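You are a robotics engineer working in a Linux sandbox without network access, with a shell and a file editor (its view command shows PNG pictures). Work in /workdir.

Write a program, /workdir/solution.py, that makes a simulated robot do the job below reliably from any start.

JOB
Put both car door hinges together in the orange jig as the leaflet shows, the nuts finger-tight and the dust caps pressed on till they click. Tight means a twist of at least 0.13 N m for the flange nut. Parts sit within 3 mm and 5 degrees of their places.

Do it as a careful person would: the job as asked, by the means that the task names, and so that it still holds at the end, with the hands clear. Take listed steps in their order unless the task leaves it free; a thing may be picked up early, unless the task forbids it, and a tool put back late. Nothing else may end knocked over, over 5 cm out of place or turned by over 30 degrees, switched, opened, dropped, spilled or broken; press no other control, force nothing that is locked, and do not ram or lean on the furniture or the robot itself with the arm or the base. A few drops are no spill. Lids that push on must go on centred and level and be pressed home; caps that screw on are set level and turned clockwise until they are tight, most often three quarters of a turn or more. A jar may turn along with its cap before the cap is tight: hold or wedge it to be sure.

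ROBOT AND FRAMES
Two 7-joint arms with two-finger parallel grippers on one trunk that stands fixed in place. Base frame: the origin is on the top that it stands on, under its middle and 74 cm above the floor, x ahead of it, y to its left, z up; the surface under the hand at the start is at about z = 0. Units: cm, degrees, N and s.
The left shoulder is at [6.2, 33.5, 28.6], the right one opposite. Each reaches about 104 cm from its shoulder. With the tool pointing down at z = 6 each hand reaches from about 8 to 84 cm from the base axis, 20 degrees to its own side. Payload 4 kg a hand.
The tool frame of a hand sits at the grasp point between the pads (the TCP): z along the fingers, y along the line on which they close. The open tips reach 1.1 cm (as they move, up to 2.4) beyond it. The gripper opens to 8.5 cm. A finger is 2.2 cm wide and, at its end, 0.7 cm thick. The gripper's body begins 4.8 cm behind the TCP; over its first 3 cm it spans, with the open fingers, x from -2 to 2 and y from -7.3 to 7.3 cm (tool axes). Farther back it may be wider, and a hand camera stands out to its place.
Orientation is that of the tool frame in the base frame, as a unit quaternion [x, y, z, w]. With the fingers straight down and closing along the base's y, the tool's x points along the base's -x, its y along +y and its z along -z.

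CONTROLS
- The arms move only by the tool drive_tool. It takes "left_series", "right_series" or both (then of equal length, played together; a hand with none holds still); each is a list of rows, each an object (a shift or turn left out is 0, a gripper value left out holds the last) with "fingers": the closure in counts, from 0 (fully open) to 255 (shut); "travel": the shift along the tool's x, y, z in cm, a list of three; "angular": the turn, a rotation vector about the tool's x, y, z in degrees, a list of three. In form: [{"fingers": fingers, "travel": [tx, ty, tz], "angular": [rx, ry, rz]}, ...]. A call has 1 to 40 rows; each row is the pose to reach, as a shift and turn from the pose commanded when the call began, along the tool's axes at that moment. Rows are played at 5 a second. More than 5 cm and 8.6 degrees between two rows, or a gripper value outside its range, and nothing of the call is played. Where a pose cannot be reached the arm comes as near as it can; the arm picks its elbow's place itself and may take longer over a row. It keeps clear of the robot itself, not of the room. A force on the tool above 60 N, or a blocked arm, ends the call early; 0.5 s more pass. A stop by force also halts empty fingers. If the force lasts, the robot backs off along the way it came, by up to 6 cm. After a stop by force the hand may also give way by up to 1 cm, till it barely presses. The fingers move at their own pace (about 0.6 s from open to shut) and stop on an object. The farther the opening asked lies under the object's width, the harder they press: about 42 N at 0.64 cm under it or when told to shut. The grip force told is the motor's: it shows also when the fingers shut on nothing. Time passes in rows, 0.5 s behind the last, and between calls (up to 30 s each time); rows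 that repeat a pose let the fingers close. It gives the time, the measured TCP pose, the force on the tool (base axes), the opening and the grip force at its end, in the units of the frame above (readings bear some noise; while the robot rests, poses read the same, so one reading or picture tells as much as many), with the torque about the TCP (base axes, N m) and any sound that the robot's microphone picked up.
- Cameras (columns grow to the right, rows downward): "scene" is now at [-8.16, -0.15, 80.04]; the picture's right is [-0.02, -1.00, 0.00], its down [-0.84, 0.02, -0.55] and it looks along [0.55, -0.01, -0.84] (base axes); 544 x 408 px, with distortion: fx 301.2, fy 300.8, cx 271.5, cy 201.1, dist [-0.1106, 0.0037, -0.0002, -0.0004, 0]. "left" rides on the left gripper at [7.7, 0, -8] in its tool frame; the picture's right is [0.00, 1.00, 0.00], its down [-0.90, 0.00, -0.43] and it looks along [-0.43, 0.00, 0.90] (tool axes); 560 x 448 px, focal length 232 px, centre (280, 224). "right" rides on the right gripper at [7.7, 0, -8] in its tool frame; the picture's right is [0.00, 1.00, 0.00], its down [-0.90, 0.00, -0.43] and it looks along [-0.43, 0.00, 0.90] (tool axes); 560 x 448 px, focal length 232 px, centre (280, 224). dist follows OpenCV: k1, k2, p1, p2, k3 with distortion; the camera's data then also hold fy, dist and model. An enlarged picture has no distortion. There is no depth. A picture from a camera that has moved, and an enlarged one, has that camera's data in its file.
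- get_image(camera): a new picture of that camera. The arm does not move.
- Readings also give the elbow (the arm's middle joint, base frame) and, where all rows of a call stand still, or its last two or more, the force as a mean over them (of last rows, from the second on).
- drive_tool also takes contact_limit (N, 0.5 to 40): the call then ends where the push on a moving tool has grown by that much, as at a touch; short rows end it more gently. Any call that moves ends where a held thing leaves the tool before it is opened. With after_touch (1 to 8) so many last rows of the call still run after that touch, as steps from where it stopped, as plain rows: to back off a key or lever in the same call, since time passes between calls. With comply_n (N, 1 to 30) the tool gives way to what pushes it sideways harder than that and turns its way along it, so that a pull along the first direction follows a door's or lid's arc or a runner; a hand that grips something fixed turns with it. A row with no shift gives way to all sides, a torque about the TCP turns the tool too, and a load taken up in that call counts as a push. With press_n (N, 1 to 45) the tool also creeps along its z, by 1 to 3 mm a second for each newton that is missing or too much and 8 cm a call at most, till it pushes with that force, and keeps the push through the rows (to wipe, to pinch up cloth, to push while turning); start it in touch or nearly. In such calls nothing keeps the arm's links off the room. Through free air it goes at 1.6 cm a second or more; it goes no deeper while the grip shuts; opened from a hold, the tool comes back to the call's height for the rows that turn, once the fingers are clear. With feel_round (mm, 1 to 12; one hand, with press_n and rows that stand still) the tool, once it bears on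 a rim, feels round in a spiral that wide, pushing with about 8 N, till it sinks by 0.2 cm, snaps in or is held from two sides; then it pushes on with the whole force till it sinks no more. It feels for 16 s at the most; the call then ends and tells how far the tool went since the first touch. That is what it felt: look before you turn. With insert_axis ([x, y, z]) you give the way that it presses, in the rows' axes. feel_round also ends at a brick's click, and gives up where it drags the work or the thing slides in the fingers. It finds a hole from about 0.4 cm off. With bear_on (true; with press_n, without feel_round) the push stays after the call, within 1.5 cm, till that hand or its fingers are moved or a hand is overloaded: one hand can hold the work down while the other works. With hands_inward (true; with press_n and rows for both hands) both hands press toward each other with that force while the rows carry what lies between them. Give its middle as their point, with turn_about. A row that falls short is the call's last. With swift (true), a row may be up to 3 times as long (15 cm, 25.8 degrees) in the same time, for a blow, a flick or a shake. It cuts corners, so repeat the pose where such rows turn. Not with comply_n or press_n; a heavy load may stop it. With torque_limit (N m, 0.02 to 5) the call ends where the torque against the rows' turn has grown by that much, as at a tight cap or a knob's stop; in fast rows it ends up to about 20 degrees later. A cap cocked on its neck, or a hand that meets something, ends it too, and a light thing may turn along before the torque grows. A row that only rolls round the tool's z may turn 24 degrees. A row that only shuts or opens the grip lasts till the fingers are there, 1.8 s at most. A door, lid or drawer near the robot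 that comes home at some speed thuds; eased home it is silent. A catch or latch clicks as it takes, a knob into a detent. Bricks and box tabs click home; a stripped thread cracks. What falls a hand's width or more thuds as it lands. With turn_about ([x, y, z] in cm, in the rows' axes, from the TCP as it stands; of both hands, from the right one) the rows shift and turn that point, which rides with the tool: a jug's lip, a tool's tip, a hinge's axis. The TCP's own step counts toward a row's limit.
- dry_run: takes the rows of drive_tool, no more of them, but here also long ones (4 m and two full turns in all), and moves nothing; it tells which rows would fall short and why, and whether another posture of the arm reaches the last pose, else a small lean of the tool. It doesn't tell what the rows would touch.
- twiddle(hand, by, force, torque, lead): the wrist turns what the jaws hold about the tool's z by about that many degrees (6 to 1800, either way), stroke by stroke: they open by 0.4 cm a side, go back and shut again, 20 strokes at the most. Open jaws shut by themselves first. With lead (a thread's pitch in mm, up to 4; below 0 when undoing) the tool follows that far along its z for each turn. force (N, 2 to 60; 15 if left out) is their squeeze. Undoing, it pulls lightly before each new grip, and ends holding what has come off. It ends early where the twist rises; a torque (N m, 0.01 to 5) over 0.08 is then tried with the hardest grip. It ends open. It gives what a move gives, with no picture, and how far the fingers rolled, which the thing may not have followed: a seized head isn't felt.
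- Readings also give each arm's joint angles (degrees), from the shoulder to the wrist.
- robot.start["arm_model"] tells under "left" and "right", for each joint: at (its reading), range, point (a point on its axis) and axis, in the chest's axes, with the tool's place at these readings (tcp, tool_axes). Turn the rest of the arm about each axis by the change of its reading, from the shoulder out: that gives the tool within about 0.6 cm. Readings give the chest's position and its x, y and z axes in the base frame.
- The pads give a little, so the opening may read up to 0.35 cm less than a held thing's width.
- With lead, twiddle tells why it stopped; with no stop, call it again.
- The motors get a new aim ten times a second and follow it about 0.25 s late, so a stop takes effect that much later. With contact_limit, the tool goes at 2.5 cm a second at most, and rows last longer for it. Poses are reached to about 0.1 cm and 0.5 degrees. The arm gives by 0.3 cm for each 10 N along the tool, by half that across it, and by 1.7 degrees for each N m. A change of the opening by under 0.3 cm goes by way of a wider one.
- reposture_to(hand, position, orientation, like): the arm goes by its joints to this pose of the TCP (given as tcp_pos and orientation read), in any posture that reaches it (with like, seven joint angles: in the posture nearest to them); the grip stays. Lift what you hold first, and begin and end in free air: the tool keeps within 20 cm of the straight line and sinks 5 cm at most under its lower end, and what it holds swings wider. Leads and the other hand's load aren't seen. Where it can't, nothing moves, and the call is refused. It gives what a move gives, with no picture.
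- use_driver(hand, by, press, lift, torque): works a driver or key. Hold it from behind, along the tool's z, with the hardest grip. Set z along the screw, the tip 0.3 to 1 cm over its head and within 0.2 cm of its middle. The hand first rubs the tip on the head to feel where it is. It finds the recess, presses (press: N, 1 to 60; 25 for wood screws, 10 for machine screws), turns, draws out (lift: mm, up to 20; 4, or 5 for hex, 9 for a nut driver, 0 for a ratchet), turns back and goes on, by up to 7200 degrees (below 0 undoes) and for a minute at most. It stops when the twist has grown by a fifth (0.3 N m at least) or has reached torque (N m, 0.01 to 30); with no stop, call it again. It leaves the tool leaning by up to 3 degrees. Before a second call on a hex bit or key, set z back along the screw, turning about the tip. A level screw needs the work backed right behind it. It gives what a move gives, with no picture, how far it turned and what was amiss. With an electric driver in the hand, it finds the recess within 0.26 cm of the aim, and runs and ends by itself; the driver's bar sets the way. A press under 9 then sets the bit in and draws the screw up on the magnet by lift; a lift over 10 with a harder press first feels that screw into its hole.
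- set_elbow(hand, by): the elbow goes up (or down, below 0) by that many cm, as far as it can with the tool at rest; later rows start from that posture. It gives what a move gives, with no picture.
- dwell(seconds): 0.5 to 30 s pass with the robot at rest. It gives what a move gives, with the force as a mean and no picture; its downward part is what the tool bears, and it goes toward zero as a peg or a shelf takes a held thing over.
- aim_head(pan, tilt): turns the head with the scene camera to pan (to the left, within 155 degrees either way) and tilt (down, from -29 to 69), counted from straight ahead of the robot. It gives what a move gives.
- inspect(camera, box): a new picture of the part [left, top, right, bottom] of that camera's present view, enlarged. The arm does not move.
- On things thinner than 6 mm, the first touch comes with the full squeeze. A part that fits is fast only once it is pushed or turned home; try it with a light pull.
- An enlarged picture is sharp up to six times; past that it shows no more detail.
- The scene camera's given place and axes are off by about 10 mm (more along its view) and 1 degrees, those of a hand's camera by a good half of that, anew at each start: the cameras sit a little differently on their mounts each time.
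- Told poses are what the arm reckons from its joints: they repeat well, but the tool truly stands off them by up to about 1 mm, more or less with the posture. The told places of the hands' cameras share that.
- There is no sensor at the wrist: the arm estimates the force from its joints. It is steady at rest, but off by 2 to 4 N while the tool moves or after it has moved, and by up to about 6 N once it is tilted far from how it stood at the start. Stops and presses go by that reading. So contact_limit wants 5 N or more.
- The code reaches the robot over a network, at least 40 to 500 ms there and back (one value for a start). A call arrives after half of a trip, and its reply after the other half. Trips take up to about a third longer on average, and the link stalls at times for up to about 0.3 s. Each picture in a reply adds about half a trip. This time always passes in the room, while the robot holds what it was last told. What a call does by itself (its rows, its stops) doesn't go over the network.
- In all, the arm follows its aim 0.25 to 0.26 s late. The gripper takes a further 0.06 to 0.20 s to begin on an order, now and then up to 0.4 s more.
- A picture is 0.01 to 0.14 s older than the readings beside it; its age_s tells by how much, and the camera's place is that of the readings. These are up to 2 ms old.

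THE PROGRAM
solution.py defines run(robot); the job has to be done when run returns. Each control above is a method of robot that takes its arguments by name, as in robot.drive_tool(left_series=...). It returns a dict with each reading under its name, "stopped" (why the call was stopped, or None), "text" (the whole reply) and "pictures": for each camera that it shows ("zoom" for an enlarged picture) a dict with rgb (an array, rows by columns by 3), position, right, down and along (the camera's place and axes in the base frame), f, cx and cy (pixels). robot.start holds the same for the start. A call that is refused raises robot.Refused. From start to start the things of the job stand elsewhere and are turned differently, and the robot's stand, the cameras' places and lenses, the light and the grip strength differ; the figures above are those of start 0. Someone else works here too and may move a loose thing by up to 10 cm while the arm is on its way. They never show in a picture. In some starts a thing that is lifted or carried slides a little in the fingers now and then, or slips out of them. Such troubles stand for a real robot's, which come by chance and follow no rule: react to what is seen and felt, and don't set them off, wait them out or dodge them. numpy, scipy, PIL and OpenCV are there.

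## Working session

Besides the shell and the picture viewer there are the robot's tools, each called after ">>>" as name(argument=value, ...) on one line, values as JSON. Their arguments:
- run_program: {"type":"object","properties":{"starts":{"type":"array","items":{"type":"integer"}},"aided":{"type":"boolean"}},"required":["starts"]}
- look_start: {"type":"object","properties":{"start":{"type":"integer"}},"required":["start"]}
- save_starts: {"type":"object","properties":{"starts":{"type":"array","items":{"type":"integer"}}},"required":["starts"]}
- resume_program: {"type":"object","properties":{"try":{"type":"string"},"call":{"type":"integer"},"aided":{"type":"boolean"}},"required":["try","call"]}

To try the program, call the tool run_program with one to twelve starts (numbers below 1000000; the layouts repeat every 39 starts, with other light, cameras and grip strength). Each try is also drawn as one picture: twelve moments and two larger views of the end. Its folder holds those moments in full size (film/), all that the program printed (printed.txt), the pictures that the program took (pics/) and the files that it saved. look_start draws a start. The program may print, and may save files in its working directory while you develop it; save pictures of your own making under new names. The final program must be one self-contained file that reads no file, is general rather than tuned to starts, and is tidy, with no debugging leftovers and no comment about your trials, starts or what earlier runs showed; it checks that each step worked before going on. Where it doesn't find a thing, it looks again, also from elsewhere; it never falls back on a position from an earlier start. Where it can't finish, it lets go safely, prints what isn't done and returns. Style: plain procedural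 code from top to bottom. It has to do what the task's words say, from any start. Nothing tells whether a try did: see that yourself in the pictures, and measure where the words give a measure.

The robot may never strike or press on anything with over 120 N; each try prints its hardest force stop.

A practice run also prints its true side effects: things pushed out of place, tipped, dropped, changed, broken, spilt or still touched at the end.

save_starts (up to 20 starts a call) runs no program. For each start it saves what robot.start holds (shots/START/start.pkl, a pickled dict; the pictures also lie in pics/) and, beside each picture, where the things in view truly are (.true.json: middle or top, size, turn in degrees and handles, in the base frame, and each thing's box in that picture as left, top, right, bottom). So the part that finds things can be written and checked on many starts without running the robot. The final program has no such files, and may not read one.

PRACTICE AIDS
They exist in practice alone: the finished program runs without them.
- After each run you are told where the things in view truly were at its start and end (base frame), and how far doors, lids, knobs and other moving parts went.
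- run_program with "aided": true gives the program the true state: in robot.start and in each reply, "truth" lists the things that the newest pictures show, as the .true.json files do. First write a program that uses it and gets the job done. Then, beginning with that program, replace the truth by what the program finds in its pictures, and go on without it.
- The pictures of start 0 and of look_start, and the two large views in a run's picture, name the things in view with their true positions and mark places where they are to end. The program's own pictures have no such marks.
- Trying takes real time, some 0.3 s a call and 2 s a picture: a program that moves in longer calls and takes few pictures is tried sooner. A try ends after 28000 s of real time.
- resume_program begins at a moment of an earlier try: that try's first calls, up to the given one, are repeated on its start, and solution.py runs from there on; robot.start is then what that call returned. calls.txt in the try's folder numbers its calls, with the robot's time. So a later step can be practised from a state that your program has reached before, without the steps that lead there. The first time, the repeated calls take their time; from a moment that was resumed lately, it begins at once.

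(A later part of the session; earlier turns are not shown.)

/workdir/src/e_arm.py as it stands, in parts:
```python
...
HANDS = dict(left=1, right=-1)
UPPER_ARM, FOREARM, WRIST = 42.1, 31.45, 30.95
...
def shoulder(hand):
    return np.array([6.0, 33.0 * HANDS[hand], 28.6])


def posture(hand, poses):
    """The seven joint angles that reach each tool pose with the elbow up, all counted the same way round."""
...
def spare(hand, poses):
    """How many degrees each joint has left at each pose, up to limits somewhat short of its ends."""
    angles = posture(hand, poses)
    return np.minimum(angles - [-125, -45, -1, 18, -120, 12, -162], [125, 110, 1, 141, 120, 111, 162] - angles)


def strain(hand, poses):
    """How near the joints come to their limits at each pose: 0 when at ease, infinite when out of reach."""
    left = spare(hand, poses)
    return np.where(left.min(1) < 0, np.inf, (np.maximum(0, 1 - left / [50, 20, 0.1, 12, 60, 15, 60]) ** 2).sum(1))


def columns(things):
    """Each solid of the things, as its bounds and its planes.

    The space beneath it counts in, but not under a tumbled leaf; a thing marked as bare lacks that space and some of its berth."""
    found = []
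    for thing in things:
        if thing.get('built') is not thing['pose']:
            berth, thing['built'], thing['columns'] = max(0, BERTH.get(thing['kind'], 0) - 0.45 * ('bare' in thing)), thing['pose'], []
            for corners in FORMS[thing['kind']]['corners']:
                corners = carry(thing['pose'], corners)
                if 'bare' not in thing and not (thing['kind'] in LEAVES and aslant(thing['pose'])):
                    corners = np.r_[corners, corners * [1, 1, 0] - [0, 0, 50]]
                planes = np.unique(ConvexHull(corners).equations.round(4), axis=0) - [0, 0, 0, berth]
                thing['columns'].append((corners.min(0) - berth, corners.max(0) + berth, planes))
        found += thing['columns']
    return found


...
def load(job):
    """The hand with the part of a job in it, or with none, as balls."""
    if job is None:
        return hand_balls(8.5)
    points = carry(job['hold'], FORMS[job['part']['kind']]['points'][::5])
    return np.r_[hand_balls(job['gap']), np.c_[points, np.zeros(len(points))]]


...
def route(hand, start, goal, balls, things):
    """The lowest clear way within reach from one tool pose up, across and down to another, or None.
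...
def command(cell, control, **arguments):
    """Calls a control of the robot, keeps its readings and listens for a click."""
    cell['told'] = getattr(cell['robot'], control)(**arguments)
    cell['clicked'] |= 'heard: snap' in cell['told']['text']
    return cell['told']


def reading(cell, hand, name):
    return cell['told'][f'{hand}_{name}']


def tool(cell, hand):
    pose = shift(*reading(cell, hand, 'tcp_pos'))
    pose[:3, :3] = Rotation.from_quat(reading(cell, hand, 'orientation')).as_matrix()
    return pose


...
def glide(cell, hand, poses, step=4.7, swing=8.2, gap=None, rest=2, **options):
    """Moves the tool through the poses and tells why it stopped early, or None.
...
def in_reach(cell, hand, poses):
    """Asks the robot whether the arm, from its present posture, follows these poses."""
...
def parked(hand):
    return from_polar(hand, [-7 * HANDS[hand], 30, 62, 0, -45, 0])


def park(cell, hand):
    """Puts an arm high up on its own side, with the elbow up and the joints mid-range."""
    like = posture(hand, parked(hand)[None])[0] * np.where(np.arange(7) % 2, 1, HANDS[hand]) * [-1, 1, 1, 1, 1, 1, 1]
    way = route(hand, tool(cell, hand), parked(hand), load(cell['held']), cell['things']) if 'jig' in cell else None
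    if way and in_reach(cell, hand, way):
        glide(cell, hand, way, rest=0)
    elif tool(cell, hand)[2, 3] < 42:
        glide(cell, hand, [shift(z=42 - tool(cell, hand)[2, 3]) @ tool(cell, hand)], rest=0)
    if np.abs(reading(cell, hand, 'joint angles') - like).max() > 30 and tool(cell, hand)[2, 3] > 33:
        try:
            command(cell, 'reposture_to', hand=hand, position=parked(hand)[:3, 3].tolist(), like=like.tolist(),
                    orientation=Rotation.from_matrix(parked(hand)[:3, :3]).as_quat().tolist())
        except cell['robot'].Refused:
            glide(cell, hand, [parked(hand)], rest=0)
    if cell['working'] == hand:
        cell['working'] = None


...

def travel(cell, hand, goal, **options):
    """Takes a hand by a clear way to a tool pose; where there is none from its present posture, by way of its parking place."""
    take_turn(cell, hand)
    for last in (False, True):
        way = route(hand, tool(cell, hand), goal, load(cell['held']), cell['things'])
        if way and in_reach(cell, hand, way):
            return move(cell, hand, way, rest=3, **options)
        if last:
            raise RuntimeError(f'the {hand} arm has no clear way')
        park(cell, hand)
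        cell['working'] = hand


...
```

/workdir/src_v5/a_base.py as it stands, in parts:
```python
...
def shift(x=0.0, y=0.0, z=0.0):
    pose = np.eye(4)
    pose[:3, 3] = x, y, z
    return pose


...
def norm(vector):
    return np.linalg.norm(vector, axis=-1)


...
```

```bash
cd /workdir; awk '$2>=4296 && $2<=4385' runs/028_start280/log.txt | grep -v "meet the other arm" | cut -c1-250 | head -70
```

```text
5535 4296.4 drive l 10  [40.27, 4.88, 10.55] F [-1.0, -0.0, 0.0] g 8.53 J [-7, 50, -25, 102, -35, 54, -46]  
5536 4296.4 VIEW 409 call 1647 look_again left 60
5537 4296.4   scan: board0.75 cap0.77 board0.57 cap0.61 odd [[1.0, -7.0, 0.0]]
5539 4296.4 VIEW 410 call 1648 look_again left 18
5540 4296.4   scan: board0.75 cap0.77 board0.57 cap0.63 odd [[1.0, -7.0, 0.0]]
5546 4296.4   plan cap [39.47, 3.7, 1.65] h-0 l180 left cost 23.5 w2.49 g3.39 tilt 50/40 False
5551 4307.3 drive l 5  [40.16, 4.93, 7.02] F [-2.0, 0.0, 2.0] g 3.36 J [-7, 54, -25, 102, -36, 50, -42]  
5553 4311.1 drive l 15 {'contact_limit': 8} [40.21, 4.94, 2.58] F [-1.0, 0.0, 3.0] g 3.36 J [-7, 60, -25, 101, -35, 46, -40]  
5553 4311.1   lower -> 0.03 [0.04, 0.02]
5554 4312.5 drive l 1  [40.22, 4.94, 2.59] F [-1.0, 0.0, 3.0] g 2.44 J [-7, 60, -25, 101, -35, 46, -40]  
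5556 4313.7 drive l 2  [40.19, 4.96, 6.63] F [-2.0, 0.0, 0.0] g 2.44 J [-7, 55, -25, 102, -35, 50, -43]  
5562 4318.2 drive l 17  [35.87, -22.91, 7.6] F [0.0, 2.0, 2.0] g 2.44 J [85, 67, 17, 49, 23, 78, -114]  
5567 4322.2 drive l 16 {'contact_limit': 6} [35.93, -22.83, 2.67] F [0.0, 2.0, 3.0] g 2.44 J [85, 72, 17, 49, 23, 75, -116]  
5567 4322.2   lower -> 0.03 [0.01, 0.03]
5568 4323.4 drive l 1  [35.94, -22.84, 2.69] F [0.0, 2.0, 3.0] g 3.51 J [85, 72, 17, 49, 23, 75, -116]  
5568 4324.6   plan cap [37.02, -34.82, -0.0] h0 l0 right cost 4.2 w2.49 g3.39 tilt 0/0 True
5576 4335.2 drive r 19  [37.81, -34.61, 11.02] F [10.0, 5.0, 7.0] g 8.53 J [-25, 23, -28, 125, 18, 36, -2]  
5577 4335.2 VIEW 411 call 1663 look_again right 60
5579 4335.2   scan: board0.57 board0.67 cap0.85 odd [[1.0, -7.0, 0.0], [12.0, -42.0, 0.0], [37.0, -21.0, 0.0]]
5581 4335.2 VIEW 412 call 1664 look_again right 18
5582 4335.2   scan: board0.57 board0.67 cap0.83 odd [[1.0, -7.0, 0.0], [12.0, -42.0, 0.0], [37.0, -21.0, 0.0]]
5582 4335.2   plan cap [37.18, -34.94, -0.0] h0 l0 right cost 2.1 w2.49 g3.39 tilt 0/0 True
5584 4335.2   plan cap [37.18, -34.94, -0.0] h0 l0 right cost 6.1 w2.49 g3.39 tilt 0/0 True
5585 4335.2   plan cap [37.18, -34.94, -0.0] h0 l0 right cost 10.4 w2.49 g3.39 tilt 0/0 True
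5586 4335.2   plan cap [37.18, -34.94, -0.0] h0 l0 right cost 14.4 w2.49 g3.39 tilt 0/0 True
5587 4335.2   plan cap [37.18, -34.94, -0.0] h0 l0 right cost 18.7 w2.49 g3.39 tilt 0/0 True
5591 4343.6 drive r 14  [36.09, -35.78, 10.53] F [-15.0, -16.0, 2.0] g 8.53 J [-31, 21, -28, 130, 15, 29, -66]  
5591 4343.6 >> Trying anew: the right arm fell short.
5592 4345.1 drive r 4  [35.85, -35.66, 12.49] F [-15.0, -16.0, -14.0] g 8.53 J [-31, 18, -29, 130, 12, 33, -65]  
5594 4347.3 drive r 12  [35.55, -30.71, 22.02] F [-0.0, -1.0, 2.0] g 8.55 J [-27, 4, -33, 121, 3, 52, -42] STOP stopped in row 6 (left hand): the force on the tool passed its limit at 71 N (the readings are from after the stop) (hand on the other arm
5594 4347.3 >> Trying anew: stopped in row 6 (left hand): the force on the tool passed its limit at 71 N (the readings are from after the stop) (hand on the other arm); the commanded pose is now the measured one.
5597 4349.7 drive r 9  [36.83, -29.89, 29.52] F [-4.0, 1.0, 1.0] g 8.53 J [-18, -2, -38, 112, 16, 65, -52] STOP stopped in row 5 (right hand): the arm was blocked (hand on the other arm) stops so far: 2, the hardest at 71 N
5597 4349.7 >> Trying anew: stopped in row 5 (right hand): the arm was blocked (hand on the other arm); the commanded pose is now the measured one.
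5599 4351.6 drive r 7  [33.52, -25.98, 31.84] F [-2.0, 0.0, -0.0] g 8.53 J [-14, -10, -32, 113, 5, 66, -31] STOP stopped in row 4 (left hand): the force on the tool passed its limit at 75 N (the readings are from after the stop) (hand on the other ar
5599 4351.6 >> Trying anew: stopped in row 4 (left hand): the force on the tool passed its limit at 75 N (the readings are from after the stop) (hand on the other arm); the commanded pose is now the measured one.
5601 4353.5 drive r 6  [30.0, -25.01, 34.02] F [-1.0, 0.0, -1.0] g 8.53 J [-9, -18, -29, 114, 2, 70, -20] STOP stopped in row 4 (left hand): the force on the tool passed its limit at 62 N (the readings are from after the stop) (hand on the other arm)
5601 4353.5 >> Trying anew: stopped in row 4 (left hand): the force on the tool passed its limit at 62 N (the readings are from after the stop) (hand on the other arm); the commanded pose is now the measured one.
5603 4355.7 drive r 5  [28.61, -23.99, 34.95] F [22.0, -25.0, -13.0] g 8.55 J [-7, -22, -27, 115, 0, 70, -19]  stops so far: 4, the hardest at 75 N
5603 4355.7 >> Trying anew: the right arm fell short.
5605 4357.5 drive r 4  [28.51, -24.03, 35.42] F [-2.0, 2.0, -0.0] g 8.53 J [-6, -22, -26, 114, 0, 71, -19] STOP stopped in row 4 (right hand): the arm was blocked (hand on the other arm) stops so far: 5, the hardest at 75 N
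5605 4357.5 >> Trying anew: stopped in row 4 (right hand): the arm was blocked (hand on the other arm); the commanded pose is now the measured one.
5607 4359.5 drive r 4  [28.03, -22.86, 35.36] F [11.0, -27.0, 2.0] g 8.55 J [-4, -22, -23, 114, -3, 72, -18]  stops so far: 5, the hardest at 75 N
5607 4359.5 >> Trying anew: the right arm fell short.
5609 4361.5 drive r 4  [28.06, -22.84, 35.34] F [10.0, -28.0, 0.0] g 8.55 J [-4, -22, -25, 114, -2, 72, -20]  stops so far: 5, the hardest at 75 N
5609 4361.5 >> Trying anew: the right arm fell short.
5611 4364.1 drive r 4  [27.99, -22.85, 35.31] F [-1.0, 3.0, -0.0] g 8.53 J [-4, -22, -25, 114, -2, 71, -19] STOP stopped in row 4 (right hand): the arm was blocked (hand on the other arm) stops so far: 6, the hardest at 75 N
5611 4364.1 >> Trying anew: stopped in row 4 (right hand): the arm was blocked (hand on the other arm); the commanded pose is now the measured one.
5614 4366.1 drive r 4  [27.66, -21.71, 35.25] F [2.0, -3.0, -1.0] g 8.53 J [-4, -22, -26, 114, -4, 72, -20]  stops so far: 6, the hardest at 75 N
5615 4366.1 VIEW 413 call 1693 search right 60
5616 4366.1   scan: board0.57 board0.74 cap0.88 nut0.61 odd [[1.0, -7.0, 0.0], [12.0, -42.0, 0.0]]
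5620 4370.6 drive r 15  [26.7, -35.35, 27.16] F [-2.0, 5.0, 1.0] g 8.55 J [-3, -11, -5, 123, 6, 68, 19] STOP stopped in row 7 (left hand): the arm was blocked (forearm on the other arm) the right upper arm leant on something, up to 21 N | stops so fa
5620 4370.6 >> Trying anew: stopped in row 7 (left hand): the arm was blocked (forearm on the other arm); the commanded pose is now the measured one.
5623 4373.2 drive r 7  [29.87, -27.4, 35.22] F [-2.0, 2.0, -1.0] g 8.53 J [1, -18, 2, 115, -11, 73, 33]  the right upper arm leant on something, up to 13 N | stops so far: 7, the hardest at 75 N
5624 4373.2 VIEW 414 call 1698 search right 60
5626 4373.2   scan: board0.57 board0.77 cap0.90 nut0.57 odd [[12.0, -42.0, 0.0]]
5630 4377.5 drive r 13  [28.06, -35.12, 26.18] F [-3.0, 5.0, -3.0] g 8.53 J [8, -9, 30, 125, -11, 66, 78] STOP stopped in row 7 (right hand): the arm was blocked (hand on the other arm) the right upper arm leant on something, up to 169 N | hardest pr
5630 4377.5 >> Trying anew: stopped in row 7 (right hand): the arm was blocked (hand on the other arm); the commanded pose is now the measured one.
5632 4380.1 drive r 7  [28.99, -26.69, 35.46] F [-2.0, 2.0, -0.0] g 8.53 J [11, -20, 6, 116, -8, 72, 58]  the right upper arm leant on something, up to 23 N | hardest press of base, trunk or arm so far: 168 N | stops so far: 8, the hardest at 75 N
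5633 4380.1 VIEW 415 call 1703 search right 60
5635 4380.1   scan: board0.57 board0.77 cap0.90 nut0.61 odd [[12.0, -42.0, 0.0]]
5639 4384.5 drive r 2  [29.0, -26.62, 42.0] F [-2.0, 3.0, -3.0] g 8.53 J [12, -20, 6, 104, -8, 84, 55]  hardest press of base, trunk or arm so far: 168 N | stops so far: 8, the hardest at 75 N
```

```bash
cd /workdir; awk '$2>=4322 && $2<=4336' runs/028_start280/log.txt | cut -c1-420 | head -20; awk '$2>=4200 && $2<=4322' runs/028_start280/log.txt | grep " r " | tail -3 | cut -c1-300;  grep -n " r [0-9]" runs/028_start280/log.txt | awk '$2<4322' | tail -4 | cut -c1-300
```

```text
5567 4322.2 drive l 16 {'contact_limit': 6} [35.93, -22.83, 2.67] F [0.0, 2.0, 3.0] g 2.44 J [85, 72, 17, 49, 23, 75, -116]  
5567 4322.2   lower -> 0.03 [0.01, 0.03]
5568 4323.4 drive l 1  [35.94, -22.84, 2.69] F [0.0, 2.0, 3.0] g 3.51 J [85, 72, 17, 49, 23, 75, -116]  
5568 4324.6 drive l 2  [34.2, -23.86, 5.11] F [2.0, 2.0, -0.0] g 3.51 J [86, 71, 17, 46, 22, 79, -116]  left hand out of reach, approached as far as the arm can: row 2 (row 2: the arm would meet the other arm; short by 0.9 cm and 0.0 degrees)
5568 4324.6   plan cap [37.02, -34.82, -0.0] h0 l0 right cost 4.2 w2.49 g3.39 tilt 0/0 True
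5569 4324.6    dry left hand would fall short: row 1, 2 (row 1: the arm would meet the other arm; short by 5.3 cm and 0.0 degrees; another posture of the arm reaches the last pose)
5571 4328.4 drive l 8  [34.16, -23.82, 14.63] F [1.0, 2.0, 1.0] g 3.51 J [71, 67, -34, 42, 65, 100, -124]  left hand out of reach, approached as far as the arm can: row 3 (row 3: the arm would meet the other arm; short by 4.3 cm and 0.0 degrees)
5576 4335.2 drive r 19  [37.81, -34.61, 11.02] F [10.0, 5.0, 7.0] g 8.53 J [-25, 23, -28, 125, 18, 36, -2]  
5577 4335.2 VIEW 411 call 1663 look_again right 60
5579 4335.2   scan: board0.57 board0.67 cap0.85 odd [[1.0, -7.0, 0.0], [12.0, -42.0, 0.0], [37.0, -21.0, 0.0]]
5581 4335.2 VIEW 412 call 1664 look_again right 18
5582 4335.2   scan: board0.57 board0.67 cap0.83 odd [[1.0, -7.0, 0.0], [12.0, -42.0, 0.0], [37.0, -21.0, 0.0]]
5582 4335.2   plan cap [37.18, -34.94, -0.0] h0 l0 right cost 2.1 w2.49 g3.39 tilt 0/0 True
5584 4335.2    dry right hand would fall short: row 7, 8, 9, 10, 11, 12, 13, 14, 15, 16, 17, 18, 19, 20, 21, 22 (row 7: the arm would meet the other arm; short by 1.2 cm and 4.0 degrees; no clear posture reaches the last pose from here)
5584 4335.2   plan cap [37.18, -34.94, -0.0] h0 l0 right cost 6.1 w2.49 g3.39 tilt 0/0 True
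5585 4335.2    dry right hand would fall short: row 7, 8, 9, 10, 11, 12, 13, 14, 15, 16, 17, 18, 19, 20, 21, 22 (row 7: the arm would meet the other arm; short by 0.9 cm and 3.0 degrees; no clear posture reaches the last pose from here; it does with the tool turned by [8.0, -29.0, 0.0] degrees about the base axes)
5585 4335.2   plan cap [37.18, -34.94, -0.0] h0 l0 right cost 10.4 w2.49 g3.39 tilt 0/0 True
5586 4335.2    dry right hand would fall short: row 6, 7, 8, 9, 10, 11, 12, 13, 14, 15, 16, 17 (row 6: the arm would meet the other arm; short by 1.1 cm and 0.0 degrees; no clear posture reaches the last pose from here; it does with the tool turned by [8.0, -29.0, 0.0] degrees about the base axes)
5586 4335.2   plan cap [37.18, -34.94, -0.0] h0 l0 right cost 14.4 w2.49 g3.39 tilt 0/0 True
5587 4335.2    dry right hand would fall short: row 6, 7, 8, 9, 10, 11, 12, 13, 14, 15, 16, 17, 18 (row 6: the arm would meet the other arm; short by 0.9 cm and 2.0 degrees; no clear posture reaches the last pose from here; it does with the tool turned by [8.0, -29.0, 0.0] degrees about the base axes)
1679:4964 3899.3 drive r 1  [42.19, 9.37, 9.71] F [-1.0, 3.0, -2.0] g 2.8 J [10, 55, -27, 89, -35, 48, 104]  
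1680:4967 3902.7 drive r 11  [38.25, 3.62, 35.24] F [-3.0, 3.0, -1.0] g 8.53 J [34, 17, -11, 80, -8, 73, 48]  
1684:4972 3907.6 drive r 10  [41.54, 6.17, 10.91] F [-2.0, 2.0, -0.0] g 8.53 J [41, 41, -10, 86, 8, 54, 65]  
1690:5013 3933.9 drive r 18  [57.55, -26.59, 62.08] F [-3.0, 3.0, -0.0] g 8.53 J [20, 2, 15, 63, -2, 71, 1]  
```

```bash
cd /workdir; cat src/f_setup.py src/b_forms.py src/d_find.py
```

```text
# ---------------------------------------------------------------- getting ready

def new_cell(robot):
    """All that the program knows about the robot and its table."""
    cell = dict(robot=robot, told=robot.start, working=None, held=None, clicked=False, aim={}, mount={}, trim={}, tone={},
                things=[dict(kind='post', pose=np.eye(4))], failed=[], unexplained=[], lost={})
    for hand in HANDS:
        cell['things'].append(dict(kind='base', pose=shift(*shoulder(hand)[:2])))
        cell['aim'][hand] = tool(cell, hand)[:3, 3]
        cell['mount'][hand] = inv(tool(cell, hand)) @ view_of(robot.start['pictures'][hand])['pose']
        cell['trim'][hand] = np.eye(4)
    return cell


def set_up(cell):
    """Parks the arms, finds the table, the jig and the leaflet from the head, and calibrates the hands' cameras.

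    An arm that stands close to the wall behind the table has no room for its elbow and stays parked."""
    for hand in sorted(HANDS, key=lambda hand: -HANDS[hand] * tool(cell, hand)[1, 3]):
        park(cell, hand)
    views, jig = [], None
    for pan, tilt in ((0, 69), (0, 50), (30, 60), (-30, 60), (0, 60)):
        command(cell, 'aim_head', pan=pan, tilt=tilt)
        views.append(view_of(cell['robot'].get_image(camera='scene')['pictures']['scene']))
        fit = find_jig(views[-1], table_tone(views[-1])[0]) if jig is None else None
        if fit is not None:
            jig = shift(*on_level(views[-1], project(views[-1], fit[:3, 3]), 0)) @ turn(z=heading(fit))
        if jig is not None and len(views) > 1 and pan == 0:
            break
    else:
        raise RuntimeError('the jig was not found')
    bounds = np.array([table_bounds(view, jig) for view in views])
    cell['table'] = np.array([bounds[:, 0].min(0), bounds[:, 1].max(0)])
    leaflet = max((find_leaflet(view, jig) for view in views), key=lambda pair: pair[0])[1]
    wall = jig @ shift(y=cell['table'][1, 1])
    cell['jig'] = dict(kind='jig', pose=jig)
    behind = [dict(kind=kind, pose=pose) for kind, pose in (('wall', wall), ('leaflet', leaflet)) if pose is not None]
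    cell['things'] += [cell['jig'], *behind]
    cell['hands'] = [hand for hand in HANDS if carry(inv(wall), shoulder(hand))[1] < -18]
    views = []
    for hand in cell['hands']:
        views += calibrate(cell, hand)
        for thing in behind:
            thing['pose'] = cell['jig']['pose'] @ inv(jig) @ thing['pose']
        jig = cell['jig']['pose']
    return views


def calibrate(cell, hand):
    """Looks at the jig from three sides, to learn both where it is and how the camera sits on this hand."""
    views, fits = [], []
    for distance, roll, aside in ((40, 0, 13), (27, 60, -8), (27, -60, -8), (30, 0, 0), (36, 90, 8), (36, -90, 8)):
        middle = carry(cell['jig']['pose'], (0, 2.9, 1))
        like = shift(*middle + [0, 0, distance]) @ turn(z=polar(hand, shift(*middle) @ DOWN)[0] + roll) @ DOWN
        if not aim_at(cell, middle + aside * HANDS[hand] * like[:3, 1], distance, [hand], like, [view['pose'][:3, 3] for view in views]):
            continue
        view = snap(cell, hand, middle, distance + 10)
        if hand not in cell['tone']:
            cell['tone'][hand] = table_tone(view)
        fit = find_jig(view, cell['tone'][hand][0])
        if fit is not None:
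            views, fits = views + [view], fits + [fit]
        if len(views) == 3:
            break
    else:
        raise RuntimeError(f'the {hand} camera did not get three views of the jig')
    rough = cell['jig']['pose']

    def placed(numbers):
        return nudge(numbers[:6]), rough @ shift(*numbers[6:8]) @ turn(z=numbers[8])

    def misses(numbers):
        trim, jig = placed(numbers)
        marks = FORMS['jig']['points'][::40]
        return np.concatenate([project(view | dict(pose=view['told'] @ trim), carry(jig, marks)) - project(view, carry(fit, marks))
                               for view, fit in zip(views, fits)]).ravel()

    def scene(numbers):
        trim, jig = placed(first + numbers)
        return [(view | dict(pose=view['told'] @ trim), FORMS['jig'], jig, ()) for view in views]

    first = least_squares(lambda numbers: np.r_[misses(numbers), numbers[:6]], np.zeros(9), loss='soft_l1').x
    cell['trim'][hand], cell['jig']['pose'] = placed(first + settle(scene, np.full(9, 0.3), (0.1, 0.06, 0.04, 0.03)))
    return [view | dict(pose=view['told'] @ cell['trim'][hand]) for view in views]


# ---------------------------------------------------------------- the things of the job

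def body_leaf():
    """Origin: the foot of the pin. The plate stands on the +y side."""
    plate = solid([(s * x, y, z) for s in (-1, 1) for y in (2.18, 2.76)
                   for x, z in ((3.0, 0), (3.16, 0.16), (3.16, 3.48), (3.0, 3.64))])
    lug = prism([p for p in circle(1.44) if p[1] < 0.01] + [(-1.67, 2.18), (1.67, 2.18)], 0, 1.05)
    holes = [line_loop([(x + u, y, 2.445 + v) for u, v in circle(0.44)], (0, facing, 0))
             for x in (-2.09, 2.09) for y, facing in ((2.18, -1), (2.76, 1))]
    return shape([plate, lug, lathe((0.59, 1.05), (0.59, 3.2)), lathe((0.49, 3.2), (0.49, 4.31), (0.4, 4.43)), *holes])


def door_leaf(side):
    """Origin: the foot of the bore. The plate stands on the given side in x."""
    plate = solid([(side * x, y, z) for x in (3.77, 4.37) for y, z in
                   ((-4.39, 0), (-4.55, 0.16), (-4.55, 3.88), (-4.39, 4.04), (0.61, 0), (0.77, 0.16), (0.77, 3.88), (0.61, 4.04))])
    arm = prism(circle(1.446) + [(side * 3.77, -2.38), (side * 3.77, -0.255)], 0, 1.47)
    holes = [line_loop([(side * x, y + u, 2.5 + v) for u, v in circle(0.45)], (side * facing, 0, 0))
             for y in (-3.52, -0.23) for x, facing in ((3.77, -1), (4.37, 1))]
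    return shape([plate, arm, ring(0.896, 1.47), ring(0.896, 0, up=-1), ring(0.55, 1.49, side * 2.576, -0.794), *holes])


def jig_plate():
    """Origin: on the table between the two dots. x runs from LEFT to RIGHT, y toward the nests."""
    label = line_loop([(-4.577, -0.652, 1.06), (4.577, -0.652, 1.06), (4.577, 0.652, 1.06), (-4.577, 0.652, 1.06)], (0, 0, 1))
    pieces = [box(-12.05, 12.05, -1.93, 7.715, 0, 1.02), label]
    blocks = ((1.01, 8.92, 1.6, 6.925, 1.02, 2.216), (1.045, 1.58, 4.83, 6.89, 2.216, 3.52), (8.24, 8.89, 4.83, 6.89, 2.216, 3.52),
              (1.78, 2.886, 4.83, 5.34, 2.216, 3.52), (7.05, 8.16, 4.83, 5.34, 2.216, 3.52), (1.78, 8.16, 6.39, 6.89, 2.216, 3.52),
              (7.98, 10.13, -1.27, 1.49, 1.02, 2.21), (8.0, 8.506, -1.2, 0.5, 2.21, 4.6), (9.585, 10.08, -1.2, 0.5, 2.21, 4.6),
              (8.71, 9.39, -1.2, 1.49, 2.21, 3.58))
    for side in (-1, 1):
        pieces += [box(side * x0, side * x1, *rest) for x0, x1, *rest in blocks]
        pieces += [ring(0.7, 1.06, side * 6.157)] + [lathe((0.6, 1.02), (0.6, 1.11), (0.42, 1.5), x=side * 11.145, y=y) for y in (2.384, 6.564)]
    return shape(pieces, 0.25)


def peg_board():
    """Of the pegs only the tops count as edges, since bushes may hide the rest."""
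    plate = box(-4.95, 4.95, -5.07, 5.25, 0, 0.77)
    whole = shape([plate] + [lathe((r, z0), (r, z1), x=x, y=y) for x, y in PEGS for r, z0, z1 in ((0.85, 0.77, 1.55), (0.55, 1.55, 2.1))])
    return shape([plate] + [ring(0.55, 2.1, x, y) for x, y in PEGS], 0.3) | {key: whole[key] for key in ('solids', 'corners', 'hull', 'balls')}


def gripper(gap):
    """The open gripper in its tool frame, as boxes."""
    tip, inner = fingertip(gap), gap / 2
    pieces = [box(2.8, 9.0, -1.9, 1.9, -12, -7.2), box(-3.9, 3.9, -4.3, 4.3, -15, -7.5)]
    for s in (-1, 1):
        pieces += [box(-1.1, 1.1, s * inner, s * (inner + 0.7), tip - 3.8, tip),
                   box(-1.1, 1.1, s * (inner + 0.7), s * (inner + 1.35), tip - 3.8, tip - 0.7),
                   solid([(x, s * y, z) for x in (-1.9, 1.9) for y, z in
                          ((inner + 0.4, tip - 3.3), (inner + 1.5, tip - 3.0), (inner + 3.6, tip - 4.7), (7.3, -7), (7.3, -9), (0.5, -9))])]
    return pieces


def fingertip(gap):
    """How far the fingertips reach beyond the TCP at this opening."""
    return np.sqrt(32.66 - (gap / 2 - 0.58) ** 2) - 3.315


PEGS = ((-2.72, -2.67), (2.72, -2.67))
FORMS = dict(
    body=body_leaf(), blue=door_leaf(-1), yellow=door_leaf(1), jig=jig_plate(), board=peg_board(),
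    bush=shape([lathe((1.13, 0), (1.2, 0.07), (1.2, 0.33), (1.13, 0.4)), lathe((0.8, 0.4), (0.8, 0.97), (0.74, 1.03)),
                ring(0.68, 1.03), ring(0.68, 0, up=-1)], 0.1),
    nut=shape([lathe((1.0, 0), (1.04, 0.04), (1.04, 0.17), (1.0, 0.21)), prism(circle(0.98, sides=6), 0.21, 1.02),
               ring(0.526, 1.02), ring(0.526, 0, up=-1)], 0.1),
    cap=shape([lathe((1.245, 0), (1.245, 1.28), (1.1, 1.48), (0.8, 1.58), (0.3, 1.65)), ring(1.07, 0, up=-1)], 0.1),
    tip=shape([lathe((0.49, 3.9), (0.49, 4.31), (0.4, 4.43))], 0.05),
    leaflet=shape([solid([(x, y, z) for x in (-21, 21) for y, z in ((-9.3, 0), (-9.1, 0), (5.3, 26.5), (5.5, 26.4))]),
                   box(-21, 21, -9.1, 9.7, 0, 0.2)], 0.8),
    post=shape([lathe((4.9, 0), (4.9, 9)), box(-9.5, 8.3, -2.5, 2.5, 9, 12.3),
                solid([(u, v, z) for x, z in ((-6, 12), (-10, 72)) for u, v in circle(3, x, sides=8)])], 2),
    wall=shape([box(-150, 150, 0, 40, 0, 150)], 99),
    base=shape([lathe((4.9, 0), (5.6, 24), (5.6, 34))], 2))


# ---------------------------------------------------------------- finding the table, the jig and the leaflet

def table_tone(view):
    """The warmth and brightness of the table, which fills most of the picture just ahead of the robot."""
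    uv = project(view, np.stack(np.meshgrid(np.arange(10.0, 55), np.arange(-30.0, 30), 0), -1).reshape(-1, 3))
    uv = uv[within(view, uv)]
    return np.median(sample(view['warmth'], uv)), np.median(sample(view['smooth'], uv).mean(-1))


def find_jig(view, warmth):
    """The pose of the jig, or None: an orange patch of about its size, within reach, whose edges fit."""
    wide = int(4.5 / grain(view, shift(*on_level(view, view['centre'], 0)))) | 1
    orange = (cv2.GaussianBlur(view['warmth'], (0, 0), 0.7) > warmth + 0.2).astype(np.uint8)
    orange = cv2.morphologyEx(orange, cv2.MORPH_CLOSE, np.ones((wide, wide)))
    best = 0.33, None
    for contour in cv2.findContours(orange, cv2.RETR_EXTERNAL, cv2.CHAIN_APPROX_NONE)[0]:
        centre, sides, angle = cv2.minAreaRect(on_level(view, contour[:, 0], 1.0)[:, :2].astype(np.float32))
        if 18 < max(sides) < 34 and 6 < min(sides) < 18 and norm(centre) < 90:
            angle += 90 * (sides[0] < sides[1])
            poses = [shift(*centre) @ turn(z=angle + half + more) @ shift(y=-2.9) for half in (0, 180) for more in range(-12, 13, 3)]
            pose = hunt(view, FORMS['jig'], poses, 5, 0.35)[0][1]
            poses = [shift(z=z) @ pose @ turn(z=more) for z in (-1.5, -0.5, 0.5, 1.5) for more in (-1.5, 0, 1.5)]
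            pose = hunt(view, FORMS['jig'], poses, 2, 0.15)[0][1]
            pose = refit([view], FORMS['jig'], pose, (1, 1, 1, 1, 1, 2), (0.2, 0.15, 0.1, 0.07, 0.05))
            best = max(best, (support(view, FORMS['jig'], pose)[0], pose), key=lambda pair: pair[0])
    return best[1]


def find_leaflet(view, jig):
    """The score and the pose (or None) of the leaflet: a bright face behind the jig, darker all round."""
    face = shift(y=-9.3) @ turn(x=61.1)
    rim = np.array([(x, 0, 0, 1) for x in np.arange(-20, 21)] + [(21 * s, y, -s, 0) for s in (-1, 1) for y in np.arange(1, 22)], float)
    inner, outer = (carry(face, np.c_[rim[:, :2] + away * rim[:, 2:], np.zeros(len(rim))]) for away in (0.7, -0.9))
    light = np.log(ndimage.maximum_filter(view['smooth'].min(2), 2) + 10)
    places = carry(jig, np.stack(np.meshgrid(np.arange(-25, 25, 0.8), np.arange(18, 48, 0.8), 0), -1).reshape(-1, 3)) * [1, 1, 0]
    best = 0.25, None
    for angle in heading(jig) + np.arange(-24, 25, 2):
        inside, outside = (project(view, places[:, None] + carry(turn(z=angle), points)) for points in (inner, outer))
        scores = (np.clip(sample(light, inside) - sample(light, outside), -0.3, 0.8) * within(view, outside)).mean(1)
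        best = max(best, (scores.max(), shift(*places[scores.argmax()]) @ turn(z=angle)), key=lambda pair: pair[0])
    return best


def table_bounds(view, jig):
    """The corners (low and high x and y in the jig's frame) of as much of the table as the view shows."""
    plain = np.abs(cv2.GaussianBlur(view['warmth'], (0, 0), 1.5) - table_tone(view)[0] - 0.05) < 0.17
    patches = ndimage.label(ndimage.binary_opening(plain, np.ones((5, 5))))[0]
    rows, cols = np.nonzero(patches == np.bincount(patches.ravel())[1:].argmax() + 1)
    return np.percentile(carry(inv(jig), on_level(view, np.c_[cols, rows], 0))[:, :2], [0.1, 99.9], axis=0)
```

```bash
cd /workdir; awk '$2>=1130 && $2<=1245' runs/028_start284/log.txt | cut -c1-300 | grep -v "VIEW\|scan:" | head -70
```

```text
1419 1134.1 drive r 11  [23.59, 4.46, 12.26] F [-1.0, 1.0, -1.0] g 8.53 J [56, 22, -4, 122, -16, 24, 44]  
1442 1148.7 drive r 9  [30.15, -15.03, 12.41] F [-1.0, 3.0, -0.0] g 8.53 J [12, 20, -13, 125, -14, 41, 106]  
1457 1155.5 drive r 4  [30.08, -14.83, 14.32] F [-1.0, 2.0, -2.0] g 8.53 J [12, 18, -14, 123, -14, 45, 106]  
1462 1158.9 drive r 9  [26.3, -8.72, 15.92] F [0.0, 3.0, -1.0] g 8.53 J [51, 18, -15, 120, 24, 51, 68]  
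1466 1162.2 drive r 9  [32.56, -7.57, 14.17] F [-1.0, 5.0, 0.0] g 8.53 J [39, 41, -8, 87, 5, 82, 71]  
1486 1162.2   studied bush [26.1, -9.7, 1.5] [26.24, -9.89, 2.3] l43 s 0.64 e 0.32 truth [([28.7, -5.0, 3.7], 180), ([28.8, -15.0, 3.7], 180), ([25.6, -8.1, 1.5], 0), ([26.3, -9.9, 2.1], 138)]
1497 1162.2   plan bush [26.23, -9.54, 1.92] h-66 l43 right cost 28.1 w1.58 g2.48 tilt 0/47 False
1514 1188.2 drive r 9  [26.24, -10.84, 12.69] F [1.0, 3.0, -1.0] g 8.53 J [44, 16, -4, 128, 2, 36, 43]  
1540 1188.2   plan bush [26.24, -9.47, 1.92] h-66 l43 right cost 27.6 w1.58 g2.48 tilt 0/47 False
1548 1206.5 drive r 4  [26.22, -10.88, 9.26] F [1.0, 1.0, 1.0] g 2.44 J [44, 21, -4, 130, 3, 29, 42]  
1551 1210.2 drive r 15 {'contact_limit': 8} [26.29, -10.76, 4.73] F [-0.0, 3.0, 2.0] g 2.44 J [46, 29, -2, 133, 4, 18, 40]  
1551 1210.2   lower -> 0.04 [0.01, 0.04]
1553 1211.5 drive r 1  [26.29, -10.75, 4.63] F [-1.0, 3.0, 2.0] g 1.52 J [46, 29, -2, 133, 4, 18, 40]  
1555 1212.9 drive r 2  [26.33, -10.78, 8.66] F [-1.0, 2.0, -2.0] g 1.52 J [45, 22, -4, 131, 4, 27, 41]  
1565 1218.7 drive r 24  [39.26, 19.18, 7.68] F [-0.0, 3.0, 1.0] g 1.52 J [97, 73, 51, 59, -2, 69, -102]  
1571 1222.7 drive r 16 {'contact_limit': 6} [39.24, 19.28, 2.67] F [0.0, 2.0, 1.0] g 1.52 J [97, 77, 50, 59, -3, 66, -105]  
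1571 1222.7   lower -> -0.03 [0.09, 0.03]
1572 1224.0 drive r 1  [39.23, 19.29, 2.68] F [1.0, 2.0, 1.0] g 3.6 J [97, 77, 50, 59, -3, 66, -105]  
1574 1225.2 drive r 2  [36.63, 20.66, 5.45] F [-0.0, 2.0, -1.0] g 3.6 J [99, 75, 50, 56, -2, 71, -105]  
1574 1225.2   plan bush [25.46, -8.09, 2.05] h0 l180 right cost 3.1 w2.38 g3.28 tilt 0/0 True
1574 1225.2    dry right hand would fall short: row 1 (row 1: the arm would meet the other arm; short by 1.8 cm and 0.0 degrees; another posture of the arm reaches the last pose)
1575 1225.2    dry right hand would fall short: row 1 (row 1: the arm would meet the other arm; short by 1.8 cm and 0.0 degrees; another posture of the arm reaches the last pose)
1576 1227.4 drive r 8  [36.7, 20.59, 18.12] F [-1.0, 3.0, -0.0] g 3.6 J [99, 65, 53, 54, 0, 80, -98]  right hand out of reach, approached as far as the arm can: row 3 (row 3: the arm would meet the other arm; short by 1.0 cm and 0.0 degrees)
1577 1227.4    dry right hand would fall short: row 1 (row 1: the arm would meet the other arm; short by 1.9 cm and 0.0 degrees; another posture of the arm reaches the last pose)
1577 1227.4 >> Trying anew: the right arm has no clear way.
1577 1227.4   plan bush [25.46, -8.09, 2.05] h0 l180 left cost 3.7 w2.38 g3.28 tilt 0/0 True
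1578 1227.4    dry right hand would fall short: row 1 (row 1: the arm would meet the other arm; short by 1.9 cm and 0.0 degrees; another posture of the arm reaches the last pose)
1578 1229.0 drive r 6  [36.69, 20.59, 18.1] F [-1.0, 4.0, -0.0] g 3.6 J [99, 65, 53, 54, 0, 80, -98]  right hand out of reach, approached as far as the arm can: row 1 (row 1: the arm would meet the other arm; short by 4.0 cm and 0.0 degrees)
1580 1229.0    dry left hand would fall short: row 11, 12, 13, 14, 15, 16, 17, 18, 19, 20, 21 (row 11: the arm would meet the other arm; short by 2.3 cm and 2.0 degrees; no clear posture reaches the last pose from here)
1580 1230.5 drive l 1  [57.52, 26.72, 62.05] F [-0.0, 1.0, 2.0] g 8.48 J [27, 2, 22, 63, -2, 70, 2]  
1581 1230.5    dry left hand would fall short: row 11, 12, 13, 14, 15, 16, 17, 18, 19, 20, 21 (row 11: the arm would meet the other arm; short by 2.3 cm and 2.0 degrees; no clear posture reaches the last pose from here)
1581 1230.5 >> Trying anew: the left arm has no clear way.
1581 1230.5   plan bush [25.46, -8.09, 2.05] h0 l180 left cost 6.5 w2.38 g3.28 tilt 0/0 True
1582 1230.5    dry left hand would fall short: row 13, 14, 15, 16, 17, 18, 19, 20, 21, 22, 23, 24, 25 (row 13: the arm would meet the other arm; short by 2.1 cm and 5.0 degrees; no clear posture reaches the last pose from here)
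1583 1232.4 drive l 1  [57.53, 26.75, 62.05] F [-0.0, 1.0, 2.0] g 8.48 J [27, 2, 22, 63, -2, 70, 2]  
1584 1232.4    dry left hand would fall short: row 13, 14, 15, 16, 17, 18, 19, 20, 21, 22, 23, 24, 25 (row 13: the arm would meet the other arm; short by 2.1 cm and 5.0 degrees; no clear posture reaches the last pose from here)
1584 1232.4 >> Trying anew: the left arm has no clear way.
1585 1232.4   plan bush [25.46, -8.09, 2.05] h0 l180 right cost 10.5 w2.38 g3.28 tilt 0/0 True
1586 1234.1 drive l 1  [57.52, 26.58, 61.96] F [0.0, 0.0, 3.0] g 8.48 J [27, 2, 22, 64, -2, 70, 1]  
1586 1234.1    dry right hand would fall short: row 1 (row 1: the arm would meet the other arm; short by 1.9 cm and 0.0 degrees; another posture of the arm reaches the last pose)
1587 1234.1    dry right hand would fall short: row 1 (row 1: the arm would meet the other arm; short by 1.9 cm and 0.0 degrees; another posture of the arm reaches the last pose)
1588 1235.6 drive r 6  [36.69, 20.59, 18.1] F [-1.0, 3.0, -0.0] g 3.6 J [99, 65, 53, 54, 0, 80, -98]  right hand out of reach, approached as far as the arm can: row 1 (row 1: the arm would meet the other arm; short by 4.0 cm and 0.0 degrees)
1588 1235.6    dry right hand would fall short: row 1 (row 1: the arm would meet the other arm; short by 1.9 cm and 0.0 degrees; another posture of the arm reaches the last pose)
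1588 1235.6 >> Trying anew: the right arm has no clear way.
1588 1235.6   plan bush [25.46, -8.09, 2.05] h0 l180 left cost 13.7 w2.38 g3.28 tilt 0/0 True
1589 1235.6    dry right hand would fall short: row 1 (row 1: the arm would meet the other arm; short by 1.9 cm and 0.0 degrees; another posture of the arm reaches the last pose)
1590 1237.3 drive r 6  [36.69, 20.59, 18.1] F [-1.0, 3.0, -0.0] g 3.6 J [99, 65, 53, 54, 0, 80, -98]  right hand out of reach, approached as far as the arm can: row 1 (row 1: the arm would meet the other arm; short by 4.0 cm and 0.0 degrees)
1591 1237.3    dry left hand would fall short: row 11, 12, 13, 14, 15, 16, 17, 18, 19, 20, 21 (row 11: the arm would meet the other arm; short by 2.5 cm and 2.0 degrees; no clear posture reaches the last pose from here)
1592 1238.8 drive l 1  [57.52, 26.69, 61.96] F [-0.0, 0.0, 4.0] g 8.48 J [27, 2, 22, 64, -2, 70, 2]  
1593 1238.8    dry left hand would fall short: row 11, 12, 13, 14, 15, 16, 17, 18, 19, 20, 21 (row 11: the arm would meet the other arm; short by 2.5 cm and 2.0 degrees; no clear posture reaches the last pose from here)
1593 1238.8 >> Trying anew: the left arm has no clear way.
1593 1238.8   plan bush [25.46, -8.09, 2.05] h0 l180 right cost 15.7 w2.38 g3.28 tilt 0/0 True
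1594 1240.3 drive l 1  [57.53, 26.66, 62.01] F [0.0, 1.0, 2.0] g 8.48 J [27, 2, 21, 63, -1, 70, 1]  
1594 1240.3    dry right hand would fall short: row 1 (row 1: the arm would meet the other arm; short by 1.9 cm and 0.0 degrees; another posture of the arm reaches the last pose)
1595 1240.3    dry right hand would fall short: row 1 (row 1: the arm would meet the other arm; short by 1.9 cm and 0.0 degrees; another posture of the arm reaches the last pose)
1595 1241.9 drive r 6  [36.69, 20.59, 18.1] F [-0.0, 3.0, -0.0] g 3.6 J [99, 65, 53, 54, 0, 80, -98]  right hand out of reach, approached as far as the arm can: row 1 (row 1: the arm would meet the other arm; short by 4.0 cm and 0.0 degrees)
1596 1241.9    dry right hand would fall short: row 1 (row 1: the arm would meet the other arm; short by 1.9 cm and 0.0 degrees; another posture of the arm reaches the last pose)
1596 1241.9 >> Trying anew: the right arm has no clear way.
1596 1241.9   plan bush [25.46, -8.09, 2.05] h0 l180 left cost 18.0 w2.38 g3.28 tilt 0/0 True
1597 1241.9    dry right hand would fall short: row 1 (row 1: the arm would meet the other arm; short by 1.9 cm and 0.0 degrees; another posture of the arm reaches the last pose)
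1598 1243.8 drive r 6  [36.69, 20.59, 18.1] F [-0.0, 3.0, -0.0] g 3.6 J [99, 65, 53, 54, 0, 80, -98]  right hand out of reach, approached as far as the arm can: row 1 (row 1: the arm would meet the other arm; short by 4.0 cm and 0.0 degrees)
1599 1243.8    dry left hand would fall short: row 13, 14, 15, 16, 17, 18, 19, 20, 21, 22, 23, 24, 25 (row 13: the arm would meet the other arm; short by 2.1 cm and 5.0 degrees; no clear posture reaches the last pose from here)
```

```bash
cd /workdir; cat runs/02[4-8]*/log.txt | grep -o "row [0-9]*: [^;]*;" | sed 's/row [0-9]*: //' | sort | uniq -c | sort -rn; echo; grep -c "would meet" runs/02[4-8]*/log.txt | grep -v ":0"; echo; grep "out of reach, approached" runs/02[4-7]*/log.txt | cut -c1-330 | head -20
```

```text
    225 the arm would meet the other arm;
      4 joint 1 at its end (1 is at the shoulder);
      2 joint 6, 7 at its end (1 is at the shoulder);

runs/025_start263/log.txt:2
runs/027_start278/log.txt:5
runs/028_start280/log.txt:158
runs/028_start281/log.txt:8
runs/028_start284/log.txt:50
runs/028_start286/log.txt:2

runs/025_start263/log.txt: 754 547.6 drive r 27  [10.87, 20.87, 34.92] F [3.0, -1.0, 2.0] g 8.51 J [81, 34, -12, 53, 10, 95, 17]  right hand out of reach, approached as far as the arm can: row 24 (row 24: the arm would meet the other arm; short by 1.6 cm and 7.0 degrees)
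runs/025_start263/log.txt: 754 548.5 drive r 5  [10.91, 20.87, 34.9] F [2.0, -1.0, 2.0] g 8.51 J [81, 34, -12, 53, 10, 95, 17]  right hand out of reach, approached as far as the arm can: row 1 (row 1: the arm would meet the other arm; short by 1.7 cm and 7.0 degrees)
runs/027_start278/log.txt:2463 1729.5 drive r 2  [5.53, 19.53, 36.0] F [-2.0, 1.0, 1.0] g 8.47 J [107, 32, 34, 57, -17, 96, 12]  right hand out of reach, approached as far as the arm can: row 1 (row 1: the arm would meet the other arm; short by 3.0 cm and 0.0 degrees)
```

```bash
cd /workdir; python3 - <<'E'
import re
p='src/e_arm.py'; s=open(p).read()
old=s[s.index('def strain('):s.index('def columns(')]
new='''def strain(hand, poses):
    """How near the joints come to their limits, and the hand to the other arm, at each pose: 0 when at ease, infinite when out of reach."""
    hand_line = poses[:, None, :2, 3] - np.linspace(0, WRIST, 3)[:, None] * poses[:, None, :2, 2]
    left = np.c_[spare(hand, poses), norm(hand_line - shoulder(hand)[:2] * [1, -1]).min(1) - 18]
    return np.where(left.min(1) < 0, np.inf, (np.maximum(0, 1 - left / [50, 20, 0.1, 12, 60, 15, 60, 6]) ** 2).sum(1))


'''
s=s.replace(old,new)
old=s[s.index('def park('):s.index('def travel(')]
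new='''def is_parked(cell, hand):
    return norm(tool(cell, hand)[:3, 3] - parked(hand)[:3, 3]) < 8


def park(cell, hand):
    """Puts an arm high up on its own side, with the elbow up and the joints mid-range."""
    like = posture(hand, parked(hand)[None])[0] * np.where(np.arange(7) % 2, 1, HANDS[hand]) * [-1, 1, 1, 1, 1, 1, 1]
    way = route(hand, tool(cell, hand), parked(hand), load(cell['held']), cell['things']) if 'jig' in cell else None
    if way and in_reach(cell, hand, way):
        glide(cell, hand, way, rest=0)
    elif tool(cell, hand)[2, 3] < 42:
        glide(cell, hand, [shift(z=42 - tool(cell, hand)[2, 3]) @ tool(cell, hand)], rest=0)
    if tool(cell, hand)[2, 3] > 33 and (np.abs(reading(cell, hand, 'joint angles') - like).max() > 30 or not is_parked(cell, hand)):
        try:
            command(cell, 'reposture_to', hand=hand, position=parked(hand)[:3, 3].tolist(), like=like.tolist(),
                    orientation=Rotation.from_matrix(parked(hand)[:3, :3]).as_quat().tolist())
        except cell['robot'].Refused:
            glide(cell, hand, [parked(hand)], rest=0)


def take_turn(cell, hand):
    """One arm works at a time; the other is parked."""
    other = cell['working']
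    if other not in (hand, None):
        park(cell, other)
        if not is_parked(cell, other):
            raise RuntimeError(f'the {other} arm does not get out of the way')
    cell['working'] = hand


'''
s=s.replace(old,new)
s=s.replace("""        park(cell, hand)
        cell['working'] = hand


def rise""","""        park(cell, hand)


def rise""")
open(p,'w').write(s)
E
grep -n "working" src/*.py | grep -v x_; grep -h "repos" runs/02[4-8]*/log.txt | awk '{print $4, $6,$7,$8}' | sed 's/\.[0-9]*//g' | sort | uniq -c | sort -rn | head
```

```text
src/e_arm.py:255:    other = cell['working']
src/e_arm.py:260:    cell['working'] = hand
src/e_arm.py:340:        costs = 3 * strain(hand, poses) + (slant / 16) ** 2 + 8 * (1 + poses[:, 2, 2]) + 2 * (hand != cell['working'])
src/f_setup.py:7:    cell = dict(robot=robot, told=robot.start, working=None, held=None, clicked=False, aim={}, mount={}, trim={}, tone={},
src/g_scan.py:353:        here = tool(cell, cell['working'] or cell['hands'][0])[:3, 3]
src/h_plan.py:100:        totals = costs + reach_cost(hand, poses, tool(cell, hand)) + 1.5 * (hand != cell['working'])
src/i_do.py:129:    """Leaves the working hand empty and in free air; a part that it still holds goes back on the table."""
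src/i_do.py:130:    hand, job = cell['working'], cell['held']
src/i_do.py:423:    if cell['working']:
src/i_do.py:424:        park(cell, cell['working'])
     49 l [57, 26, 61]
     45 r [57, -26, 61]
     34 r [57, -26, 62]
     34 l [57, 26, 62]
```

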